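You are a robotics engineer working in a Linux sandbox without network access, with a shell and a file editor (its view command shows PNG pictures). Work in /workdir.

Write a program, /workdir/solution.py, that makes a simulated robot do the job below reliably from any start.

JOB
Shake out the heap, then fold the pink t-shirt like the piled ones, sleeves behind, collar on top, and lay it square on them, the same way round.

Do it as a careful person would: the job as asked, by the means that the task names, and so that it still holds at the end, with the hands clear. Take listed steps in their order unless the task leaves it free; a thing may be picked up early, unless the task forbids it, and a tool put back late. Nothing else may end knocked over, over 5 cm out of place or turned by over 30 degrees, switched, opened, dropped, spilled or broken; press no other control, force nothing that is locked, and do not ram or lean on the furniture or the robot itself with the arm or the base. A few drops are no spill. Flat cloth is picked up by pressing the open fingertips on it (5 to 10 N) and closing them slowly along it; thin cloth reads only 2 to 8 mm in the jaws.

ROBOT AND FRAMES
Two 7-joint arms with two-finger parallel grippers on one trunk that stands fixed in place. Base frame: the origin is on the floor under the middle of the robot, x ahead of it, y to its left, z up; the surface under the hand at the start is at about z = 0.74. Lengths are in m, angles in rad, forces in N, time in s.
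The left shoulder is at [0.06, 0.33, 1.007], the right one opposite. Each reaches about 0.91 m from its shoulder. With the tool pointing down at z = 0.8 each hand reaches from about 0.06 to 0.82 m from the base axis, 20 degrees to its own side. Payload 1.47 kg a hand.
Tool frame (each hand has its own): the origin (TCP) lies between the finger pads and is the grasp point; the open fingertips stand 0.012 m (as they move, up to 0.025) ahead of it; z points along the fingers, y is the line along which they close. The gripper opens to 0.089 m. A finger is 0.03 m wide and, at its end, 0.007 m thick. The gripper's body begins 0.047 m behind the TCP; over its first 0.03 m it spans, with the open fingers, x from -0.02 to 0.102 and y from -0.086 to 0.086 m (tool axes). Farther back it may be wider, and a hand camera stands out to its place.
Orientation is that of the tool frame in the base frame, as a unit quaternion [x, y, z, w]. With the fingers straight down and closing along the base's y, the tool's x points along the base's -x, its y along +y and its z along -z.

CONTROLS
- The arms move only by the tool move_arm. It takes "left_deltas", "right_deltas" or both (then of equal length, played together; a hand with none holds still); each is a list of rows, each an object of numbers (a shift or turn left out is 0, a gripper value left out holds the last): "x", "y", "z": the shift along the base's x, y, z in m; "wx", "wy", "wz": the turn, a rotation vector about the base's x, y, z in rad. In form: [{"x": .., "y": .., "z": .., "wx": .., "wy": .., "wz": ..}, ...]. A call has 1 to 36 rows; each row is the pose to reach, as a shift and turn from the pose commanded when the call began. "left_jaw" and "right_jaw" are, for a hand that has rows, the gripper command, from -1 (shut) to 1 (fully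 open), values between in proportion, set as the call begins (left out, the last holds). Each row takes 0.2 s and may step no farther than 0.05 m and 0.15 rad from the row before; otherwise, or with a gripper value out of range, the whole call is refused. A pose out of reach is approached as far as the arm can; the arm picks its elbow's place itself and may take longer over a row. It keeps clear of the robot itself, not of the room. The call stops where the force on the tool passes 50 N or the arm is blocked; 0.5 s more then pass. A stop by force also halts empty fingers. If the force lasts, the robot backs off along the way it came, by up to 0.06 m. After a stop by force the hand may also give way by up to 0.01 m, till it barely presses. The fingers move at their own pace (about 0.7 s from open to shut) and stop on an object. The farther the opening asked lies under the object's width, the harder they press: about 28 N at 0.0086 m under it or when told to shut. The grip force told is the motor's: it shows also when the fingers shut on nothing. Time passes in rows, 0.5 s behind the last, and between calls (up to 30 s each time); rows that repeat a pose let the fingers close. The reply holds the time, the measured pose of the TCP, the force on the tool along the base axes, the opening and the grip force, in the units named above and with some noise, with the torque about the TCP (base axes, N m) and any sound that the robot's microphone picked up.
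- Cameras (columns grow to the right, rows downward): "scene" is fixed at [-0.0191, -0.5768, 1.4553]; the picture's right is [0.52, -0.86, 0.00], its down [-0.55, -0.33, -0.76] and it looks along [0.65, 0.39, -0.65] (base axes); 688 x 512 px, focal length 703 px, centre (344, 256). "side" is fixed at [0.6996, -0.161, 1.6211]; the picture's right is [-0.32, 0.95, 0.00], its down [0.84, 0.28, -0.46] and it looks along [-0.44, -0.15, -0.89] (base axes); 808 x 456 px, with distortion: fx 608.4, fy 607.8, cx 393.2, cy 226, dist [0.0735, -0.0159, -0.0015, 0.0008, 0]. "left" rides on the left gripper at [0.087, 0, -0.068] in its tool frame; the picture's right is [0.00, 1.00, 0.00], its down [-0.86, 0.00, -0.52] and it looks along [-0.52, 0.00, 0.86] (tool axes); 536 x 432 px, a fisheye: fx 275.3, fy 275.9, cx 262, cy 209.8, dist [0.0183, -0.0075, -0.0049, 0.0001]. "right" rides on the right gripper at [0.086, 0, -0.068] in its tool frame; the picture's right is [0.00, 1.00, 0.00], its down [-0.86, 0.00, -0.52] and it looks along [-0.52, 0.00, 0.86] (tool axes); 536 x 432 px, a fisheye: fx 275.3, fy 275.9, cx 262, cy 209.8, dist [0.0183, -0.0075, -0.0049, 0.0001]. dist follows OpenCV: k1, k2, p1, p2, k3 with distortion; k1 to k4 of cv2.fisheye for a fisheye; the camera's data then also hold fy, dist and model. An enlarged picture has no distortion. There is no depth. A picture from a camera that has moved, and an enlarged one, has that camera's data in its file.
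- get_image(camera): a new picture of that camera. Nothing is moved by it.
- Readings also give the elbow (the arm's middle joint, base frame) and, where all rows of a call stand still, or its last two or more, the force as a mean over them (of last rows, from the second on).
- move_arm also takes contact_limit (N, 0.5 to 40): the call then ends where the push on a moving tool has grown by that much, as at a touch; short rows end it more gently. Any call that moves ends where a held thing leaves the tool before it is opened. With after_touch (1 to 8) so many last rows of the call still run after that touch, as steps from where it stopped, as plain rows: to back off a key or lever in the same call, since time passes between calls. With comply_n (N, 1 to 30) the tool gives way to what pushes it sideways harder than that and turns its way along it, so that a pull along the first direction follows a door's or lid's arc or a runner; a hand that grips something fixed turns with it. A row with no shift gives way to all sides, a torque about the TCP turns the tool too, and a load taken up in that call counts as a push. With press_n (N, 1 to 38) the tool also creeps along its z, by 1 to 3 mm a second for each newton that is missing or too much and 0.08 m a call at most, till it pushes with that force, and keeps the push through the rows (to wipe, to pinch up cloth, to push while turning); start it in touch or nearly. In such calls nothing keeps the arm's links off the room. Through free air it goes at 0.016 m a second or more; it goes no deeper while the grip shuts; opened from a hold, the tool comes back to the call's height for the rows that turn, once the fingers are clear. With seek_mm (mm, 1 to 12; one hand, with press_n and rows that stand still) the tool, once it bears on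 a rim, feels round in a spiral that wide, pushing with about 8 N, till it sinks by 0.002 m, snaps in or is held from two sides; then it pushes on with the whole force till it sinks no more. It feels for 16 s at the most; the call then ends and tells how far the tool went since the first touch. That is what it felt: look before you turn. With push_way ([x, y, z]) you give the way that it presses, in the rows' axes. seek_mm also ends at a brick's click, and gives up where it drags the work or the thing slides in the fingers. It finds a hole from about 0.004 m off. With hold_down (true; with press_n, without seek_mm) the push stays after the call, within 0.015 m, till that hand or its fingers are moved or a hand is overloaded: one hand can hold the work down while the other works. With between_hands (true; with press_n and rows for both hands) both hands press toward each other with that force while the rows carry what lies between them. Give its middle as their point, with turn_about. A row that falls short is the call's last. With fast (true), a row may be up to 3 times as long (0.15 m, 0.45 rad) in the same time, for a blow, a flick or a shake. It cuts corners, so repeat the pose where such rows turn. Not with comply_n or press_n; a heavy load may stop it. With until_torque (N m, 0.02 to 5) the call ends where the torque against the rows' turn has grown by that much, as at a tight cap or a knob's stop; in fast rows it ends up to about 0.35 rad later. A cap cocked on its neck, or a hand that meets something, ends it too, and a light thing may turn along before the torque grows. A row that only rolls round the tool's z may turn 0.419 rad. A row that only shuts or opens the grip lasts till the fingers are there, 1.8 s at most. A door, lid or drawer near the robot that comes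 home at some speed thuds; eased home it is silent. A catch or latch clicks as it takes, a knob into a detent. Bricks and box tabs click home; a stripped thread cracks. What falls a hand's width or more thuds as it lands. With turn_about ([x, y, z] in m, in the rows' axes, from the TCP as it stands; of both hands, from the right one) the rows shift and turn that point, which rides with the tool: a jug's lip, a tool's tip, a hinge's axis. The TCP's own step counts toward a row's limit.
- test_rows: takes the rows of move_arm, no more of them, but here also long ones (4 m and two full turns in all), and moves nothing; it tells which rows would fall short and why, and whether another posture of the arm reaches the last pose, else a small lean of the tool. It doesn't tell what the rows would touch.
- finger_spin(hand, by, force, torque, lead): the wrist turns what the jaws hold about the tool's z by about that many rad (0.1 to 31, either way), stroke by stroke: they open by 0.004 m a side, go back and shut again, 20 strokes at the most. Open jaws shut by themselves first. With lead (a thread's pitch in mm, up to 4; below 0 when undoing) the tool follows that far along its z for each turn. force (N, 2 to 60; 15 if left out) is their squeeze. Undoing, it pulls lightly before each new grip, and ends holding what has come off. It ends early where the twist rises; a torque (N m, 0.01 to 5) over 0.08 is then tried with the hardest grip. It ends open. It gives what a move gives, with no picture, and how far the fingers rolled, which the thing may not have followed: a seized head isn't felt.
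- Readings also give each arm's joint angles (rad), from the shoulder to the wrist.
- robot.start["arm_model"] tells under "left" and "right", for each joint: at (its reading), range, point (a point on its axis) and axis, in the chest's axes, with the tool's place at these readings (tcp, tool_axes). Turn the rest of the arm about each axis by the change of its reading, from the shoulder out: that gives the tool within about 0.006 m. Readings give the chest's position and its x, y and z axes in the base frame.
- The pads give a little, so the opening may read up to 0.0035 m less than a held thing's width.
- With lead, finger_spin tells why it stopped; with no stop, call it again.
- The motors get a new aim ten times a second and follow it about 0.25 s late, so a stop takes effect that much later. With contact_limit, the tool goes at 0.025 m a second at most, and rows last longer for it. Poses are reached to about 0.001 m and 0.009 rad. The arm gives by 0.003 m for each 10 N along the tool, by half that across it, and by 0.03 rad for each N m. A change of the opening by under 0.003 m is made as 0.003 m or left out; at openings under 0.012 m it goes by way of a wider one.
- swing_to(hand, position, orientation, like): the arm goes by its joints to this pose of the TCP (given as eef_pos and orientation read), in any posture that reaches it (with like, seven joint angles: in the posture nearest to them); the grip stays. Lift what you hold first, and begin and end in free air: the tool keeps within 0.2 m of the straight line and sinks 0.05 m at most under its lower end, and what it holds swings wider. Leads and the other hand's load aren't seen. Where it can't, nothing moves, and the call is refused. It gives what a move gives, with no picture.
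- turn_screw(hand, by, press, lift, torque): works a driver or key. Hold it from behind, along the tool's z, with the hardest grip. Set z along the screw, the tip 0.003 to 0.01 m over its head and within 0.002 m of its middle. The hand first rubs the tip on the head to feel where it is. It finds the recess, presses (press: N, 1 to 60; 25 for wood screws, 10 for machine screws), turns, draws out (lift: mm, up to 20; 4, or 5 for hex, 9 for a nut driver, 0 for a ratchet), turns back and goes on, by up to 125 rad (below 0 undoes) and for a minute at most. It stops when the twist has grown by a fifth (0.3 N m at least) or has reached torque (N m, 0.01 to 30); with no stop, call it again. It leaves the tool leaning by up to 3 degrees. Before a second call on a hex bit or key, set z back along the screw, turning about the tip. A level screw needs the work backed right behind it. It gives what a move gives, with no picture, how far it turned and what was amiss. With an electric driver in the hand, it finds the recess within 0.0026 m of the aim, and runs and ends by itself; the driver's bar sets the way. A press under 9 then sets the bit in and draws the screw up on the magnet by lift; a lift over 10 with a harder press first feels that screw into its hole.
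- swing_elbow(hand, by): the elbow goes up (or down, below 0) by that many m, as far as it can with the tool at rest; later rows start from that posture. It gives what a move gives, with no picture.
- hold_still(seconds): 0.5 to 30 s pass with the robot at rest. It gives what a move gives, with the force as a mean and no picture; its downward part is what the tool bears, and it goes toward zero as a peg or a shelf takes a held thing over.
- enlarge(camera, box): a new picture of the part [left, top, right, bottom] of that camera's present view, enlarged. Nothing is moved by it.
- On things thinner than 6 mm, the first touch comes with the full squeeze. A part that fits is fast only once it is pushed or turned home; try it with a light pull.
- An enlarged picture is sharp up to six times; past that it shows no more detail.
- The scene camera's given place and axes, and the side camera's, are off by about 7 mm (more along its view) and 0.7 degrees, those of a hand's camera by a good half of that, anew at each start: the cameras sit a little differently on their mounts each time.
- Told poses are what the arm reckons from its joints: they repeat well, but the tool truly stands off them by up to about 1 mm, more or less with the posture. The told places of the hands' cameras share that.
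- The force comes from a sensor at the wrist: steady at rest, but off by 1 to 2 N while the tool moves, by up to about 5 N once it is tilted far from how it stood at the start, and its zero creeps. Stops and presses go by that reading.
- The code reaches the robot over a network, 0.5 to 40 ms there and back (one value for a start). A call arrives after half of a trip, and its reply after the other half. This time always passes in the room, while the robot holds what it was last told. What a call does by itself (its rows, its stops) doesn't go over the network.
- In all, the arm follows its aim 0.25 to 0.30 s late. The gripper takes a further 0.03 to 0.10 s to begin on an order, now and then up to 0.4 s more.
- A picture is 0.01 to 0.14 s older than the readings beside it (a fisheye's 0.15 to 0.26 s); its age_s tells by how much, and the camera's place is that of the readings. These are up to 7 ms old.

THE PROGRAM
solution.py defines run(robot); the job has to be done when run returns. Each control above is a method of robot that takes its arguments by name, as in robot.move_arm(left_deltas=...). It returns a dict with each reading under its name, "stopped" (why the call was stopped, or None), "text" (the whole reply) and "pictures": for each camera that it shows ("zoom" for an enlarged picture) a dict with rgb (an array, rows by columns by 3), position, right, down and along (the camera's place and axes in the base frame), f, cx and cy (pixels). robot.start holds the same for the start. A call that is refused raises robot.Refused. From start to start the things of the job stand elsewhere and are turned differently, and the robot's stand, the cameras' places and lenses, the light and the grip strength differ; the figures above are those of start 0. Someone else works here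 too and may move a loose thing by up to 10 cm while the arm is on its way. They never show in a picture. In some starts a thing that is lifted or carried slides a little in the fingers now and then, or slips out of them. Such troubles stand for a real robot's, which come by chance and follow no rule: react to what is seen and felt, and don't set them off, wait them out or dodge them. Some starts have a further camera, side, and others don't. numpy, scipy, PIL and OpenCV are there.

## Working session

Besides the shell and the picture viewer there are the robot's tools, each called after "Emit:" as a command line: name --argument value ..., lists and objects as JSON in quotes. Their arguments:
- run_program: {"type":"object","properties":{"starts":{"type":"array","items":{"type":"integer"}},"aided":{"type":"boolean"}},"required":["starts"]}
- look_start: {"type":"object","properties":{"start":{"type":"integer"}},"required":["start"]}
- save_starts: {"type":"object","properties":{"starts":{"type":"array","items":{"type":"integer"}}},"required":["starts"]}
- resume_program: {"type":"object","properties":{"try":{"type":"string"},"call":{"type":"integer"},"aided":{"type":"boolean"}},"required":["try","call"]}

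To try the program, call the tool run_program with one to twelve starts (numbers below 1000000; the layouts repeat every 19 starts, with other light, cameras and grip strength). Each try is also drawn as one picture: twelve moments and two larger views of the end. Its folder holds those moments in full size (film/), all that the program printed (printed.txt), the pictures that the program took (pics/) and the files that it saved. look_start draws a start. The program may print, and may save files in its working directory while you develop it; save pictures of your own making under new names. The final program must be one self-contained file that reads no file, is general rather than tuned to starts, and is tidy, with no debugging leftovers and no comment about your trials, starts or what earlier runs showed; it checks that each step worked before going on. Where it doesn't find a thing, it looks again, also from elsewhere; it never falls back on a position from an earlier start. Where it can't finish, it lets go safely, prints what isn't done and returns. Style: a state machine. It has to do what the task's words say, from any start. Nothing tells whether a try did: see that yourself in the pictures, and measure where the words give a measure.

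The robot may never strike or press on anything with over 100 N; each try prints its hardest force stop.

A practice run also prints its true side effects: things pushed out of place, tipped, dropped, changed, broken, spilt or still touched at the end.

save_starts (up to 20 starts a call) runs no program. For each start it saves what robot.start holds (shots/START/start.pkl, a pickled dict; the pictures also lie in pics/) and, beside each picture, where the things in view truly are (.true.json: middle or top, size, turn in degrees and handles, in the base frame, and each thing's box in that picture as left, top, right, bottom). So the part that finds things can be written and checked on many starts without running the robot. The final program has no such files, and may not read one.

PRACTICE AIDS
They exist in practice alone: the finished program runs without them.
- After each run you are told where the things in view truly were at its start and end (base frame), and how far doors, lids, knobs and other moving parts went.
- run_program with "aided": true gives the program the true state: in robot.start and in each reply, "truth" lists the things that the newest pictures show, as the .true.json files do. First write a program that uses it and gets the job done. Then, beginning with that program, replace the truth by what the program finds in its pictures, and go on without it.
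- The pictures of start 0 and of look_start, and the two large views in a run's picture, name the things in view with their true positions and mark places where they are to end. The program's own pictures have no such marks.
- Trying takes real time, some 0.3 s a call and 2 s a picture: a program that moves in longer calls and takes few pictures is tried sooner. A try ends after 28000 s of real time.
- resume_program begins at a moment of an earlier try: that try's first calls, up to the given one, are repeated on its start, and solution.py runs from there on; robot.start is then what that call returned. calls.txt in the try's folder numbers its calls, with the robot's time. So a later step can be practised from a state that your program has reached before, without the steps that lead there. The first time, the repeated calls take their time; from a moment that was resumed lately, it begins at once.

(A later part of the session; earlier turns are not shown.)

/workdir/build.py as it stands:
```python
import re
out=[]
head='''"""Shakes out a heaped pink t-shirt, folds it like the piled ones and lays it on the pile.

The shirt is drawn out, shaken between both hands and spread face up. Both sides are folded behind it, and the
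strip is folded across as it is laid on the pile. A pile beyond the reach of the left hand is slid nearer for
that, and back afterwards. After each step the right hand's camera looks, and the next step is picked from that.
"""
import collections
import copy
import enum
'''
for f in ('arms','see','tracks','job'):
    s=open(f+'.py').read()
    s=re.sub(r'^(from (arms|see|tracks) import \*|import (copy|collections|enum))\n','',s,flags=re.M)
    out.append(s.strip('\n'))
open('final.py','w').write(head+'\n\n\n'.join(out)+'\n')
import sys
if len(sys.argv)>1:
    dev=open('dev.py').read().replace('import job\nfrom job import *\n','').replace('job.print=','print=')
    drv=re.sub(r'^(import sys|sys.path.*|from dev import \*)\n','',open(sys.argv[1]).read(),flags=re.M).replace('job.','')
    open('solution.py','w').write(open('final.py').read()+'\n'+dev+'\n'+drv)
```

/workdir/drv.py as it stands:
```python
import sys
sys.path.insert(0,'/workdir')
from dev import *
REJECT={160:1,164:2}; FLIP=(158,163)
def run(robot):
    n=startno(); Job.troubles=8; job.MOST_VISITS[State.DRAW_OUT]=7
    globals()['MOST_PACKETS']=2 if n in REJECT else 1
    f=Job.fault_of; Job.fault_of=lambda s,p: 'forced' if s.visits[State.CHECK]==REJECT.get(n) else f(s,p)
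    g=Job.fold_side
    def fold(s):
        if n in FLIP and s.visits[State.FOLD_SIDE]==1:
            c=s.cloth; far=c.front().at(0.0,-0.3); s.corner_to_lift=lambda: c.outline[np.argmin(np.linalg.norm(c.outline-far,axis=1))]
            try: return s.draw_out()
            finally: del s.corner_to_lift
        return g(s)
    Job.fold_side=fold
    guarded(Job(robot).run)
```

View /workdir/v/a.jpg

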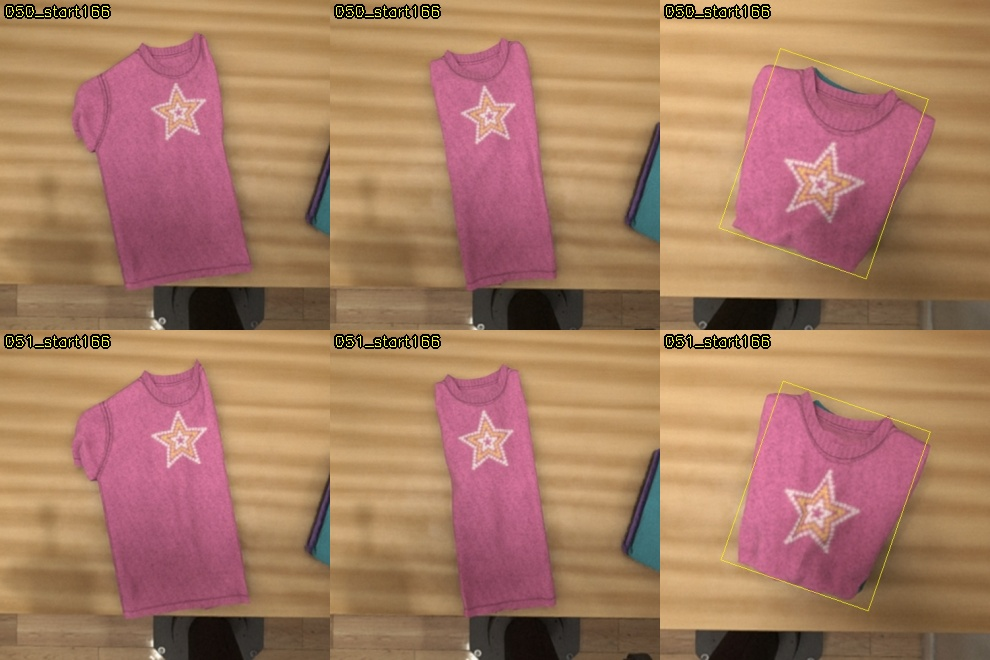

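```bash
cd /workdir; wc -l arms.py see.py tracks.py job.py drv.py build.py; cat job.py
```

```text
  564 arms.py
  205 see.py
  136 tracks.py
  543 job.py
   17 drv.py
   22 build.py
 1487 total
from tracks import *
import collections
import enum

# ---------------------------------------------------------------- the job

State = enum.Enum("State", "SURVEY ASSESS DRAW_OUT SHAKE_OUT SPREAD FOLD_SIDE FETCH_PILE STACK CHECK RETURN_PILE DONE")
MOST_VISITS = {State.SURVEY: 4, State.ASSESS: 100, State.SHAKE_OUT: 35, State.STACK: 8}
MOST_PACKETS = 5            # so many times the shirt may be folded onto the pile till it lies neatly
FOLD_STATIONS = np.linspace(-0.27, 0.08, 15)


class Job:
    """Each state's method does one step and returns the next state."""

    def __init__(self, robot):
        self.room = Room()
        self.arms = Arms(robot, self.room)
        self.visits = collections.Counter()
        self.home = None            # where the pile belongs
        self.fetched = False        # whether the pile has been slid away from there
        self.dock = None            # where it is to stand while it is loaded
        self.places = None          # where the shirt may be spread, the best first
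        self.packet = None          # the box of the shirt, once it lies neatly on the pile
        self.fault = None           # what was not neat about it at the last check
        self.expected = None        # where to look for the shirt first
        self.cloth = None           # the shirt as it was last seen
        self.shaken = False
        self.flat = False           # whether it has been spread by its hem and since then only been folded
        self.shakes = 0             # shakes since the shirt was last drawn out
        self.spreads = 0            # spreads since it was last shaken
        self.packets = 0            # how often it has been folded onto the pile
        self.held = None            # the ends of the last shake

    def run(self):
        state = State.SURVEY
        while state is not State.DONE:
            self.visits[state] += 1
            if self.visits[state] > MOST_VISITS.get(state, 20):
                return self.give_up(state)
            try:
                state = getattr(self, state.name.lower())()
            except Trouble as trouble:
                print(f"{state.name}: {trouble}")
                self.let_go()
                state = State.ASSESS if self.home else State.SURVEY
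        print(f"Not done: the pink t-shirt lies on the pile, but {self.fault}." if self.fault
              else "The pink t-shirt lies folded on the pile.")

    # ------------------------------------------------------------ looking

    def wide_view(self, hand, y, height=0.004):
        """A top view of the table round y from the hand's whole picture."""
        self.arms.travel({hand: pose_at((0.4, y), 0.46, lean=(0.35, 0))}, gap=0, rest=2)
        picture = self.arms.call("get_image", camera=hand)["pictures"][hand]
        return TopView(picture, (0.55, y), np.array([0.45, 0.8]), height, 0.003)

    def close_view(self, point, distance):
        """An enlarged picture from the right hand's camera above the point, or slantwise if that is out of reach."""
        point = np.array([max(point[0], 0.37), max(point[1], self.room.right + 0.14)])
        outward = unit(bearing("right", point))
        for slant in np.arange(0, 0.75, 0.05):
            pose = pose_at(point - distance * math.sin(slant) * outward, distance * math.cos(slant),
                           lean=slant * outward + [0.25, 0])
            pose = shifted(pose, -rotation_of(pose).apply(CAMERA))
            if self.room.fit("right", pose[None])[0][0]:
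                break
        self.arms.travel({"right": pose}, rest=2)
        return self.arms.call("enlarge", camera="right", box=[110, 0, 420, 252])["pictures"]["zoom"]

    def find(self, colour, guess, height, distance):
        """The garment of that colour, seen whole from above: at the guess, or wherever a wider look shows it."""
        places = [max(-0.5, self.room.right + 0.25), 0.15]
        for _ in range(5):
            if guess is None:
                view = self.wide_view("right", places[0], height)
                places.reverse()
            else:
                view = TopView(self.close_view(guess, distance), guess, 0.42, height)
            patch = view.patch(getattr(view, colour))
            if patch and patch.whole and guess is not None:
                return patch
            guess = patch and patch.box(unit(0)).middle
            distance = min(distance + 0.05, 0.66)
        raise Trouble(f"no {colour} shirt is seen whole")

    def find_cloth(self):
        self.cloth = self.find("pink", self.expected, 0.004, 0.57)
        self.expected = self.cloth.box(unit(0)).middle
        return self.cloth

    def find_pile(self, guess):
        """Measures the bare pile. Its rounded rim shows a little less than it is."""
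        box = self.find("teal", guess, self.room.pile_height - 0.005, 0.45).folded_box()
        if box is None:
            raise Trouble("the pile's print is not seen")
        self.room.pile = Box(box.middle, box.way, box.length + 0.01, box.width + 0.008)
        return self.room.pile

    def watch_pile(self):
        """Measures the pile again. If someone has moved it, it belongs where it stands now."""
        before, pile = self.room.pile, self.find_pile(self.room.pile.middle)
        if math.hypot(pile.length - before.length, pile.width - before.width) > 0.015:
            self.room.pile = before         # a part of it is hidden
        elif pile.offset_from(before) > 0.025 and not self.fetched:
            self.home, self.dock, self.places = pile, self.dock_plan()[1], None

    def find_packet(self, guess):
        return self.find("pink", guess, self.room.pile_height + 0.018, 0.45)

    def pile_under(self, packet):
        """The pile's box, shifted as far as it takes to hold all of the pile that shows beside the shirt."""
        pile = self.room.pile
        view = TopView(packet.view.camera, pile.middle, 0.25, self.room.pile_height - 0.005)
        bare = view.patch(view.teal, 0.0003)
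        if bare is None:
            return pile
        shifts = [max(places.max() - size / 2, 0) + min(places.min() + size / 2, 0)
                  for places, size in zip(pile.local(bare.points), (pile.length, pile.width))]
        return Box(pile.at(*shifts), pile.way, pile.length, pile.width)

    def feel_down(self, pose, to):
        """Lowers the right hand from the pose till it touches; returns the pose there."""
        self.arms.move({"right": pose}, step=0.03)
        if not self.arms.move({"right": np.r_[pose[:2], to, pose[3:]]}, step=0.01, contact_limit=4):
            raise Trouble("the hand touched nothing")
        return self.arms.pose("right")

    # ------------------------------------------------------------ planning

    def push_plan(self, cost, leans, suits=lambda end, arc: True):
        """The cheapest arc along which the right hand can slide the pile: its track, and the pile at its end."""
        pile = self.room.pile
        ranked = sorted((cost(pile.slid(*arc)) + 0.02 * arc[1] + 0.02 * abs(arc[2]), arc) for arc in ARCS)
        for price, arc in ranked:
            track = push_way(self.room, pile, arc, leans) if price < np.inf else None
            if track is not None and suits(pile.slid(*arc), arc):
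                return track, pile.slid(*arc)
        raise Trouble("the pile cannot be slid that way")

    def dock_plan(self, strip=None):
        """How to slide the pile to where both hands work well over it; no track if they already do."""
        room, pile = self.room, self.room.pile
        if loading_cost(room, pile) < (0.3 if self.fetched else 0.11):
            return None, pile

        def cost(box):
            (x, y), angle = box.middle, heading(box.way)
            if not (-0.36 < y < min(room.left - 0.43, -0.1) and abs(angle) < 0.45) or (strip and box.gap_to(strip) < 0.02):
                return np.inf
            reach = max(distance_from("left", box.middle) - 0.755, 0)
            return abs(y + 0.25) + 3 * reach + 0.7 * max(0.44 - x, 0) + 0.2 * abs(angle + 0.08)

        def suits(end, arc):
            side, length, turn = arc
            askew = Box(end.middle, unit(heading(end.way) + 0.07), end.length, end.width)
            return (push_way(room, end, (side + np.pi, length, -turn), LOADED_LEANS) is not None
                    and loading_cost(room, askew) < 0.25)

        return self.push_plan(cost, BARE_LEANS, suits)

    def can_fold_at(self, middle, way):
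        """Whether a shirt there points about as the pile will, and leaves room for it once it is a strip."""
        return (-0.35 < heading(way) < 0.6
                and Box(middle, way, SHIRT_LENGTH, self.dock.width).gap_to(self.dock) > 0.025)

    def work_places(self):
        """Where the spread shirt may lie, as (cost, box); places where it can be folded first."""
        room, places = self.room, []
        for angle, y, spare in itertools.product(np.radians(np.arange(-180, 180, 10)), np.arange(-0.2, 0.24, 0.02),
                                                 (0.003, 0.025)):
            way = unit(angle)
            x = max(room.near + spare, 0.25) + SHIRT_LENGTH / 2 * abs(way[0]) + 0.14 * way[1] ** 2 + 0.08 * abs(way[1])
            box = Box((x, y), way, SHIRT_LENGTH, BODY_WIDTH)
            sleeves = Box(box.at(0.1), way, 0.14, SHIRT_SPAN)
            if (room.on_table(box.corners(), -0.02) and box.corners()[:, 1].max() < room.left
                    and min(box.gap_to(room.pile), sleeves.gap_to(room.pile) + 0.02) > 0.035):
                cost = 0.3 * (1 - way[0]) + 0.15 * (spare < 0.01) + 0.2 * abs(y - self.dock.middle[1] - 0.3)
                foldable = -0.2 < angle < 0.4 and self.can_fold_at(box.at(0, -0.015), way)
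                places.append((cost + (self.folding_cost(box) if foldable else 3.5), box))
        return best_first(places)

    def folding_cost(self, box):
        """How awkward the side folds are for the arms if the shirt lands there a little askew."""
        cost = 0
        for side in (1, -1):
            askew = Box(box.middle, unit(heading(box.way) - side * 0.06), box.length, box.width)
            points = np.array([askew.at(s, side * 0.08) for s in (-0.2, 0.18)])
            plans = self.room.plans([track[:8:3] for track in tuck_tracks(points, -side * across(askew.way))])
            cost += plans[0][0] if plans else 1.5
        return cost

    def lay_plans(self, points, outward):
        """Plans for laying the shirt at the best places, held at those points of its hem."""
        self.places = self.places or self.work_places()
        found, tried = [], collections.Counter()
        for cost, box in self.places:
            angle = round(heading(box.way), 2)
            tried[angle] += 1
            if found and cost > found[0][0] + 0.1 or len(found) == 4:
                break
            if tried[angle] <= 3:
                plans = self.room.plans(lay_tracks(points, outward, box.at(-0.2), -box.way))
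                found = best_first(found + [(cost + 0.3 * price + 5 * max(price - 0.9, 0), plan)
                                            for price, plan in plans[:1]])
        return found

    def strip_edge(self):
        """The t at which the strip's left edge is wanted, as a line in s."""
        return np.add(STRIP_EDGE, [0, self.room.pile.width / 2])

    def overhangs(self, frame):
        """By how much the shirt's left (1) and right (-1) edges lie outside the wanted strip, along its length."""
        right, left = self.cloth.sides(frame, FOLD_STATIONS)
        half = np.polyval(self.strip_edge(), FOLD_STATIONS)
        return {1: left - half, -1: -right - half}

    def side_to_fold(self, frame):
        """Which side of the shirt is to be folded, 1 for the left, -1 the right or 0; None if one is too narrow."""
        over = self.overhangs(frame)
        if min(over[1].min(), over[-1].min()) < -0.036:
            return None
        side = max(over, key=lambda side: over[side].max())
        return side if over[side].max() > 0.03 or (over[1] + over[-1]).max() > 0.026 else 0

    def grip_near(self, wish):
        """The nearest point to the wish where both fingers find cloth on one level; farther in after a miss."""
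        room, cloth, pile = self.room, self.cloth, self.room.pile
        top = Box(pile.middle, pile.way, pile.length - 0.04, pile.width - 0.04)
        astride = (pile.distance(cloth.points) < 0.042) & (top.distance(cloth.points) > 0)
        shallow = cloth.depth[cloth.mask] < 0.004 + 0.008 * min(self.arms.misses, 3)
        poor = astride | shallow | (cloth.points[:, 0] < room.near + 0.012)
        return cloth.points[np.argmin(np.linalg.norm(cloth.points - wish, axis=1) + poor)]

    def corner_to_lift(self):
        """The left sleeve, if it can be told: drawn out by that, the shirt comes to lie face up. Else a far corner."""
        cloth, hem = self.cloth, self.cloth.hem()
        box = cloth.folded_box() if self.flat else None
        if self.arms.misses > 2 or not (self.shaken and (hem or box)):
            tips = cloth.tips()
            return tips[self.arms.misses // 3 % len(tips)]
        far = hem.at(0.29, 0.3 if cloth.star() else -0.3) if hem else box.at(box.length / 2 + 0.1, 0.3)
        return cloth.outline[np.argmin(np.linalg.norm(cloth.outline - far, axis=1))]

    def ends_to_shake(self):
        """Two corners about as far apart as the sleeves, other than the two that were held last."""
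        tips = self.cloth.tips()[:5]
        pairs = [np.array(pair) for pair in itertools.combinations(tips, 2) if norm(pair[0] - pair[1]) > 0.33]
        if self.held is not None:
            pairs = [pair for pair in pairs
                     if np.linalg.norm(pair[:, None] - self.held, axis=2).min(1).max() > 0.1]
        return max(pairs, key=lambda pair: norm(pair[0] - pair[1]), default=None)

    def middle_y(self, half):
        """The y nearest to the robot's middle with half a width of free table on both sides."""
        return min(max(self.room.pile.corners()[:, 1].max() + half, 0), self.room.left - 0.27)

    # ------------------------------------------------------------ states

    def survey(self):
        """Finds the table's edges and the pile, and feels how high that is."""
        room, y = self.room, min(self.arms.pose("right")[1], -0.3)
        for _ in range(3):
            room.right = y - 0.2
            view = self.wide_view("right", y, 0.0)
            edge, pile = view.side_edge(), view.patch(view.teal)
            if edge and y - 0.7 < edge[0] < y:
                break
            y = pile.middle[1] + 0.05 if pile and pile.middle[1] < y - 0.1 else y + 0.08
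        else:
            raise Trouble("the table's right edge is not seen")
        room.right, room.near = edge[0], max(edge[1], 0.18)
        heap = view.patch(view.pink)
        self.expected = heap and heap.middle
        edge = self.wide_view("left", 0.3, 0.0).side_edge()
        if edge is None or edge[0] < room.right + 0.8:
            raise Trouble("the table's left edge is not seen")
        room.left = edge[0]
        spot = pile.middle if pile else self.find("teal", None, 0.04, 0.45).middle
        above, _ = room.settle({"right": pose_at(spot, 0.15, bearing("right", spot))})
        self.arms.travel(above, gap=0)
        room.pile_height = self.feel_down(raised(above, -0.06)["right"], TABLE_Z)[2] - TABLE_Z
        self.arms.move(above)
        if self.find_pile(spot).distance(spot) > 0 or room.pile_height < 0.01:
            raise Trouble("the pile was not under the hand")
        self.dock = self.dock_plan()[1]
        self.home = room.pile
        return State.ASSESS

    def assess(self):
        """Looks at the shirt and picks the step that it needs."""
        cloth = self.find_cloth()
        gaps = self.room.pile.distance(cloth.points)
        if np.mean(gaps == 0) > 0.6 and self.shaken:
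            return State.CHECK
        self.packet = None
        if np.mean(gaps == 0) > 0.1:
            return State.DRAW_OUT
        frame = cloth.front() if self.flat else None
        if frame:
            side = self.side_to_fold(frame)
            if side == 0:
                return State.FETCH_PILE
            if side and (not cloth.hems() or self.can_fold_at(frame.at(-0.08), frame.way)):
                return State.FOLD_SIDE
        if self.fetched:
            return State.RETURN_PILE if gaps.min() > 0.07 else State.DRAW_OUT
        hem = cloth.hem()
        if hem and self.shaken:
            face_down = cloth.star() is None and np.ptp(hem.local(cloth.points)[0]) > 0.41
            if face_down and self.flat:
                return State.DRAW_OUT
            if self.spreads < 3:
                return State.SPREAD
        if self.shakes < 3 and self.visits[State.DRAW_OUT] and self.ends_to_shake() is not None:
            return State.SHAKE_OUT
        return State.DRAW_OUT

    def draw_out(self):
        """Lifts the heap by one corner, shakes it and draws it out into a line beside the pile."""
        room, tip = self.room, self.corner_to_lift()
        inward = self.cloth.inward(tip)
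        point = self.grip_near(tip + 0.02 * inward)
        height = room.pile_height * (room.pile.distance(point) < 0.02)
        end, line, length = np.array([max(0.42, room.near + 0.2), self.middle_y(0.3) + 0.21]), unit(np.pi / 2), 0.5
        if end[1] - 0.47 < room.pile.corners()[:, 1].max():
            end, line, length = np.array([max(0.28, room.near + 0.05), min(room.left - 0.12, 0.2)]), unit(np.pi), 0.42
        plans = [plan for spin in (0, np.pi / 2) for plan in
                 room.plans([line_track(point, inward, heading(inward) + spin, height, end, line, length)])]
        way = self.arms.take(best_first(plans), slack=0.03)
        self.flat = False
        self.arms.carry(*way[:3])
        self.arms.shake(way[2], 1)
        self.expected, self.shakes, self.held = end - 0.21 * line, 0, None
        self.arms.carry(*way[3:-1])
        self.arms.release(way[-1])
        return State.ASSESS

    def shake_out(self):
        """Takes both ends, stretches and shakes the shirt between them and lays it down hem first."""
        self.shakes, self.spreads, self.flat = self.shakes + 1, 0, False
        points = np.array([self.grip_near(tip + 0.02 * self.cloth.inward(tip)) for tip in self.ends_to_shake()])
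        end = np.array([max(0.66, self.room.near + 0.41), self.middle_y(0.27)])
        line = heading(points[0] - points[1])
        plans = [plan for spin in (0, np.pi / 2) for plan in self.room.plans(sleeve_tracks(points, line + spin, end))]
        way = self.arms.take(best_first(plans), slack=0.02)
        self.expected = end - [0.17, 0]
        self.arms.carry(*way[:2])

        def apart(station, by):
            return {hand: shifted(station[hand], (0, side * by / 2, 0)) for hand, side in zip(HANDS, (1, -1))}

        span = way[1]["left"][1] - way[1]["right"][1]
        self.arms.move(apart(way[1], max(0.5 - span, 0.01)), step=0.005, contact_limit=4)
        more = self.arms.pose("left")[1] - self.arms.pose("right")[1] - span - 0.015
        way, _ = self.room.settle_way([apart(station, more) for station in way[1:]])
        self.arms.carry(way[0])
        self.arms.shake(way[0], 2)
        self.arms.carry(*way[1:-1])
        self.arms.release(way[-1])
        self.shaken, self.held = True, np.array([way[-1][hand][:2] for hand in HANDS])
        return State.ASSESS

    def spread(self):
        """Takes the hem by its corners, shakes the shirt and lays it out flat where it can be folded."""
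        self.spreads, self.flat = self.spreads + 1, False
        self.watch_pile()
        hem = self.cloth.hem()
        points = np.array([self.grip_near(hem.at(0.018, side * (hem.width / 2 - 0.018))) for side in (1, -1)])
        way = self.arms.take(self.lay_plans(points, -hem.way))
        self.expected = np.mean([way[-4][hand][:2] for hand in HANDS], axis=0)
        self.arms.carry(*way[:3])
        self.arms.shake(way[2], 1)
        self.arms.carry(*way[3:-1])
        self.arms.release(way[-1])
        self.flat, self.held = True, None
        return State.ASSESS

    def fold_side(self):
        """Folds one side with its sleeve behind the body."""
        frame = self.cloth.front()
        side = self.side_to_fold(frame)
        other = self.overhangs(frame)[-side]
        line = self.strip_edge() - [0, side * FOLD_DRIFT]
        if other.max() > 0.03:
            line[1] -= UNROLL
        else:
            line += SECOND_FOLD - np.polyfit(FOLD_STATIONS, other + UNROLL, 1) / 2
        first, last = self.cloth.ends(frame, side * line[1])
        first += max(self.room.near - frame.at(first, side * line[1])[0], 0)
        inset = 0.021 + 0.008 * min(self.arms.misses, 3)
        points = np.array([frame.at(s, side * np.polyval(line, s)) for s in (first + inset, last - inset)])
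        way = self.arms.take(self.room.plans(tuck_tracks(points, -side * across(frame.way))))
        self.arms.carry(*way[:3], step=0.035)
        self.arms.carry(*way[3:-2], step=0.025)
        self.arms.release(*way[-2:], gap=0.025)
        return State.ASSESS

    def push(self, track):
        """Slides the pile along the track with the open fingers just above the table."""
        above, _ = self.room.settle({"right": shifted(track[0], (0, 0, 0.12))})
        self.arms.travel(above)
        if not self.arms.prepare([{"right": shifted(pose, (0, 0, 0.02))} for pose in track]):
            raise Trouble("the arm cannot follow the push")
        touch = self.feel_down(shifted(track[0], (0, 0, 0.06)), TABLE_Z - 0.03)
        if touch[2] > TABLE_Z + 0.005:
            raise Trouble("the fingers met something above the table")
        stations = [{"right": np.r_[pose[:2], touch[2] + 0.0025, pose[3:]]} for pose in track]
        self.arms.move(*stations[:2], step=0.008)
        self.arms.move(*stations[2:-1], step=0.018, rest=2)
        self.arms.move(stations[-1], self.room.settle(raised(stations[-1], 0.13))[0])

    def fetch_pile(self):
        """Slides the pile into the reach of both hands, if it lies beyond."""
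        strip = self.cloth.box(self.cloth.front().way)
        self.watch_pile()
        track, dock = self.dock_plan(strip)
        if track is None:
            return State.STACK
        self.fetched = True
        try:
            self.push(track)
        finally:
            self.find_pile(dock.middle)
        return State.STACK if loading_cost(self.room, self.room.pile) < 0.3 else State.ASSESS

    def stack(self):
        """Folds the strip across as it is lifted, and lays it on the pile."""
        cloth, pile = self.find_cloth(), self.room.pile
        front = cloth.front()
        if front is None:
            raise Trouble("the strip has come apart")
        frame = cloth.midline(front, FOLD_STATIONS)
        fold = frame.local(cloth.outline)[0].max() - pile.length
        (right,), (left,) = cloth.sides(frame, [fold])
        points = np.array([frame.at(fold, (right + left) / 2 + t) for t in (GRIP, -GRIP)])
        tracks = [stack_tracks(points, frame.way, pile, self.room.pile_height, tilt) for tilt in STACK_TILTS]
        plans = [*filter(None, (self.room.plan(HANDS, pair) for pair in tracks)), *self.room.plans(tracks[1])]
        way = self.arms.take(plans, 0.04, force=9, least=0.0043)
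        self.arms.carry(*way[:2], step=0.035)
        self.expected = pile.middle
        self.arms.carry(*way[2:4], step=0.03, turn=0.1, rest=3)
        self.arms.carry(*way[4:-3], step=0.025)
        self.arms.release(*way[-3:], gap=0.025)
        self.packets += 1
        return State.CHECK

    def misfit(self, packet):
        """By how much the packet's edges miss the pile's: collar, fold, left, right; above 0 where it sticks out."""
        pile = self.room.pile
        s, t = pile.local(packet.outline)
        return np.array([s.max(), -s.min(), t.max(), -t.min()]) - np.repeat([pile.length, pile.width], 2) / 2

    def fault_of(self, packet):
        """What is not neat about the shirt on the pile, or None. Early packets must be well within the limits."""
        pile, box, misfit = self.room.pile, packet.folded_box(), self.misfit(packet)
        spare = 0.002 if self.packets < MOST_PACKETS - 2 else 0
        if box is None or box.way @ pile.way < math.cos(0.2):
            return "its print does not show the way that the pile's does"
        if np.abs(np.r_[misfit, misfit.reshape(2, 2).sum(1)]).max() > 0.024 - spare:
            return "it does not fit the pile's edges"
        s, t = box.local(packet.star()[0])
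        if abs(t) > 0.018 - spare or box.length / 2 - s < 0.11:
            return "its collar does not show in the middle"
        sides = np.abs(packet.sides(box, np.linspace(-0.085, 0.075, 17)))
        bulge, filled = (sides.max(1) - np.median(sides, axis=1)).max(), packet.area / (box.length * box.width)
        if bulge > 0.015 - spare or filled < 0.82 + 10 * spare:
            return "it is not square"
        if packet.creased(Box(box.at(-0.04), box.way, 0.14, box.width)) > 0.08:
            return "it is not smooth"
        return None

    def check(self):
        """Judges the shirt on the pile. One that is not neat is taken off and begun again, while tries are left."""
        self.cloth, self.packet = self.find_packet(self.room.pile.middle), None
        self.room.pile = self.pile_under(self.cloth)
        self.fault = self.fault_of(self.cloth)
        if self.fault and self.packets < MOST_PACKETS:
            print(f"The shirt is taken off the pile again: {self.fault}.")
            return State.DRAW_OUT
        self.packet = self.cloth.folded_box() or self.room.pile
        return State.RETURN_PILE if self.fetched else State.DONE

    def return_pile(self):
        """Slides the pile toward its own place. Under the shirt it is followed by the shirt's outline."""
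        if not self.packet:
            self.watch_pile()
        pile = self.room.pile
        track, end = self.push_plan(self.home.offset_from, LOADED_LEANS)
        try:
            self.push(track)
        finally:
            if self.packet:
                self.expected, after = end.middle, self.find_packet(end.middle).folded_box()
                self.room.pile = pile.carried(self.packet, after) if after else end
            else:
                self.find_pile(end.middle)
        pile = self.room.pile
        self.fetched = norm(pile.middle - self.home.middle) > 0.02 or pile.way @ self.home.way < math.cos(0.25)
        return State.CHECK if self.packet else State.ASSESS

    # ------------------------------------------------------------ ending

    def let_go(self):
        """Lowers what the hands hold to just above the pile's height, opens them and lifts them clear."""
        arms, floor = self.arms, TABLE_Z + self.room.pile_height + 0.05

        def lower():
            if any(map(arms.holds, HANDS)):
                shut = {hand: np.r_[pose[:2], min(pose[2], floor), pose[3:]]
                        for hand, pose in arms.poses().items() if arms.gap(hand) < 0.02}
                arms.move(self.room.settle(shut)[0])

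        def part():
            arms.stay(HANDS, 3, gaps={hand: max(arms.gap(hand), 0.04) for hand in HANDS})

        def lift():
            low = {hand: np.r_[pose[:2], floor + 0.05, pose[3:]] for hand, pose in arms.poses().items()
                   if pose[2] < floor + 0.04}
            if low:
                arms.move(self.room.settle(low)[0])

        for step in (lower, part, lift):
            try:
                step()
            except Trouble as trouble:
                print(f"While letting go: {trouble}")

    def give_up(self, state):
        """Puts the pile back if it can, and tells what is not done."""
        try:
            if self.fetched:
                self.return_pile()
        except Trouble as trouble:
            print(f"While putting the pile back: {trouble}")
        self.let_go()
        print(f"Not done: {state.name} failed too often.",
              "" if self.packet else "The pink t-shirt does not lie neatly on the pile.",
              "The pile is not back in its place." if self.fetched else "")


def run(robot):
    Job(robot).run()
```

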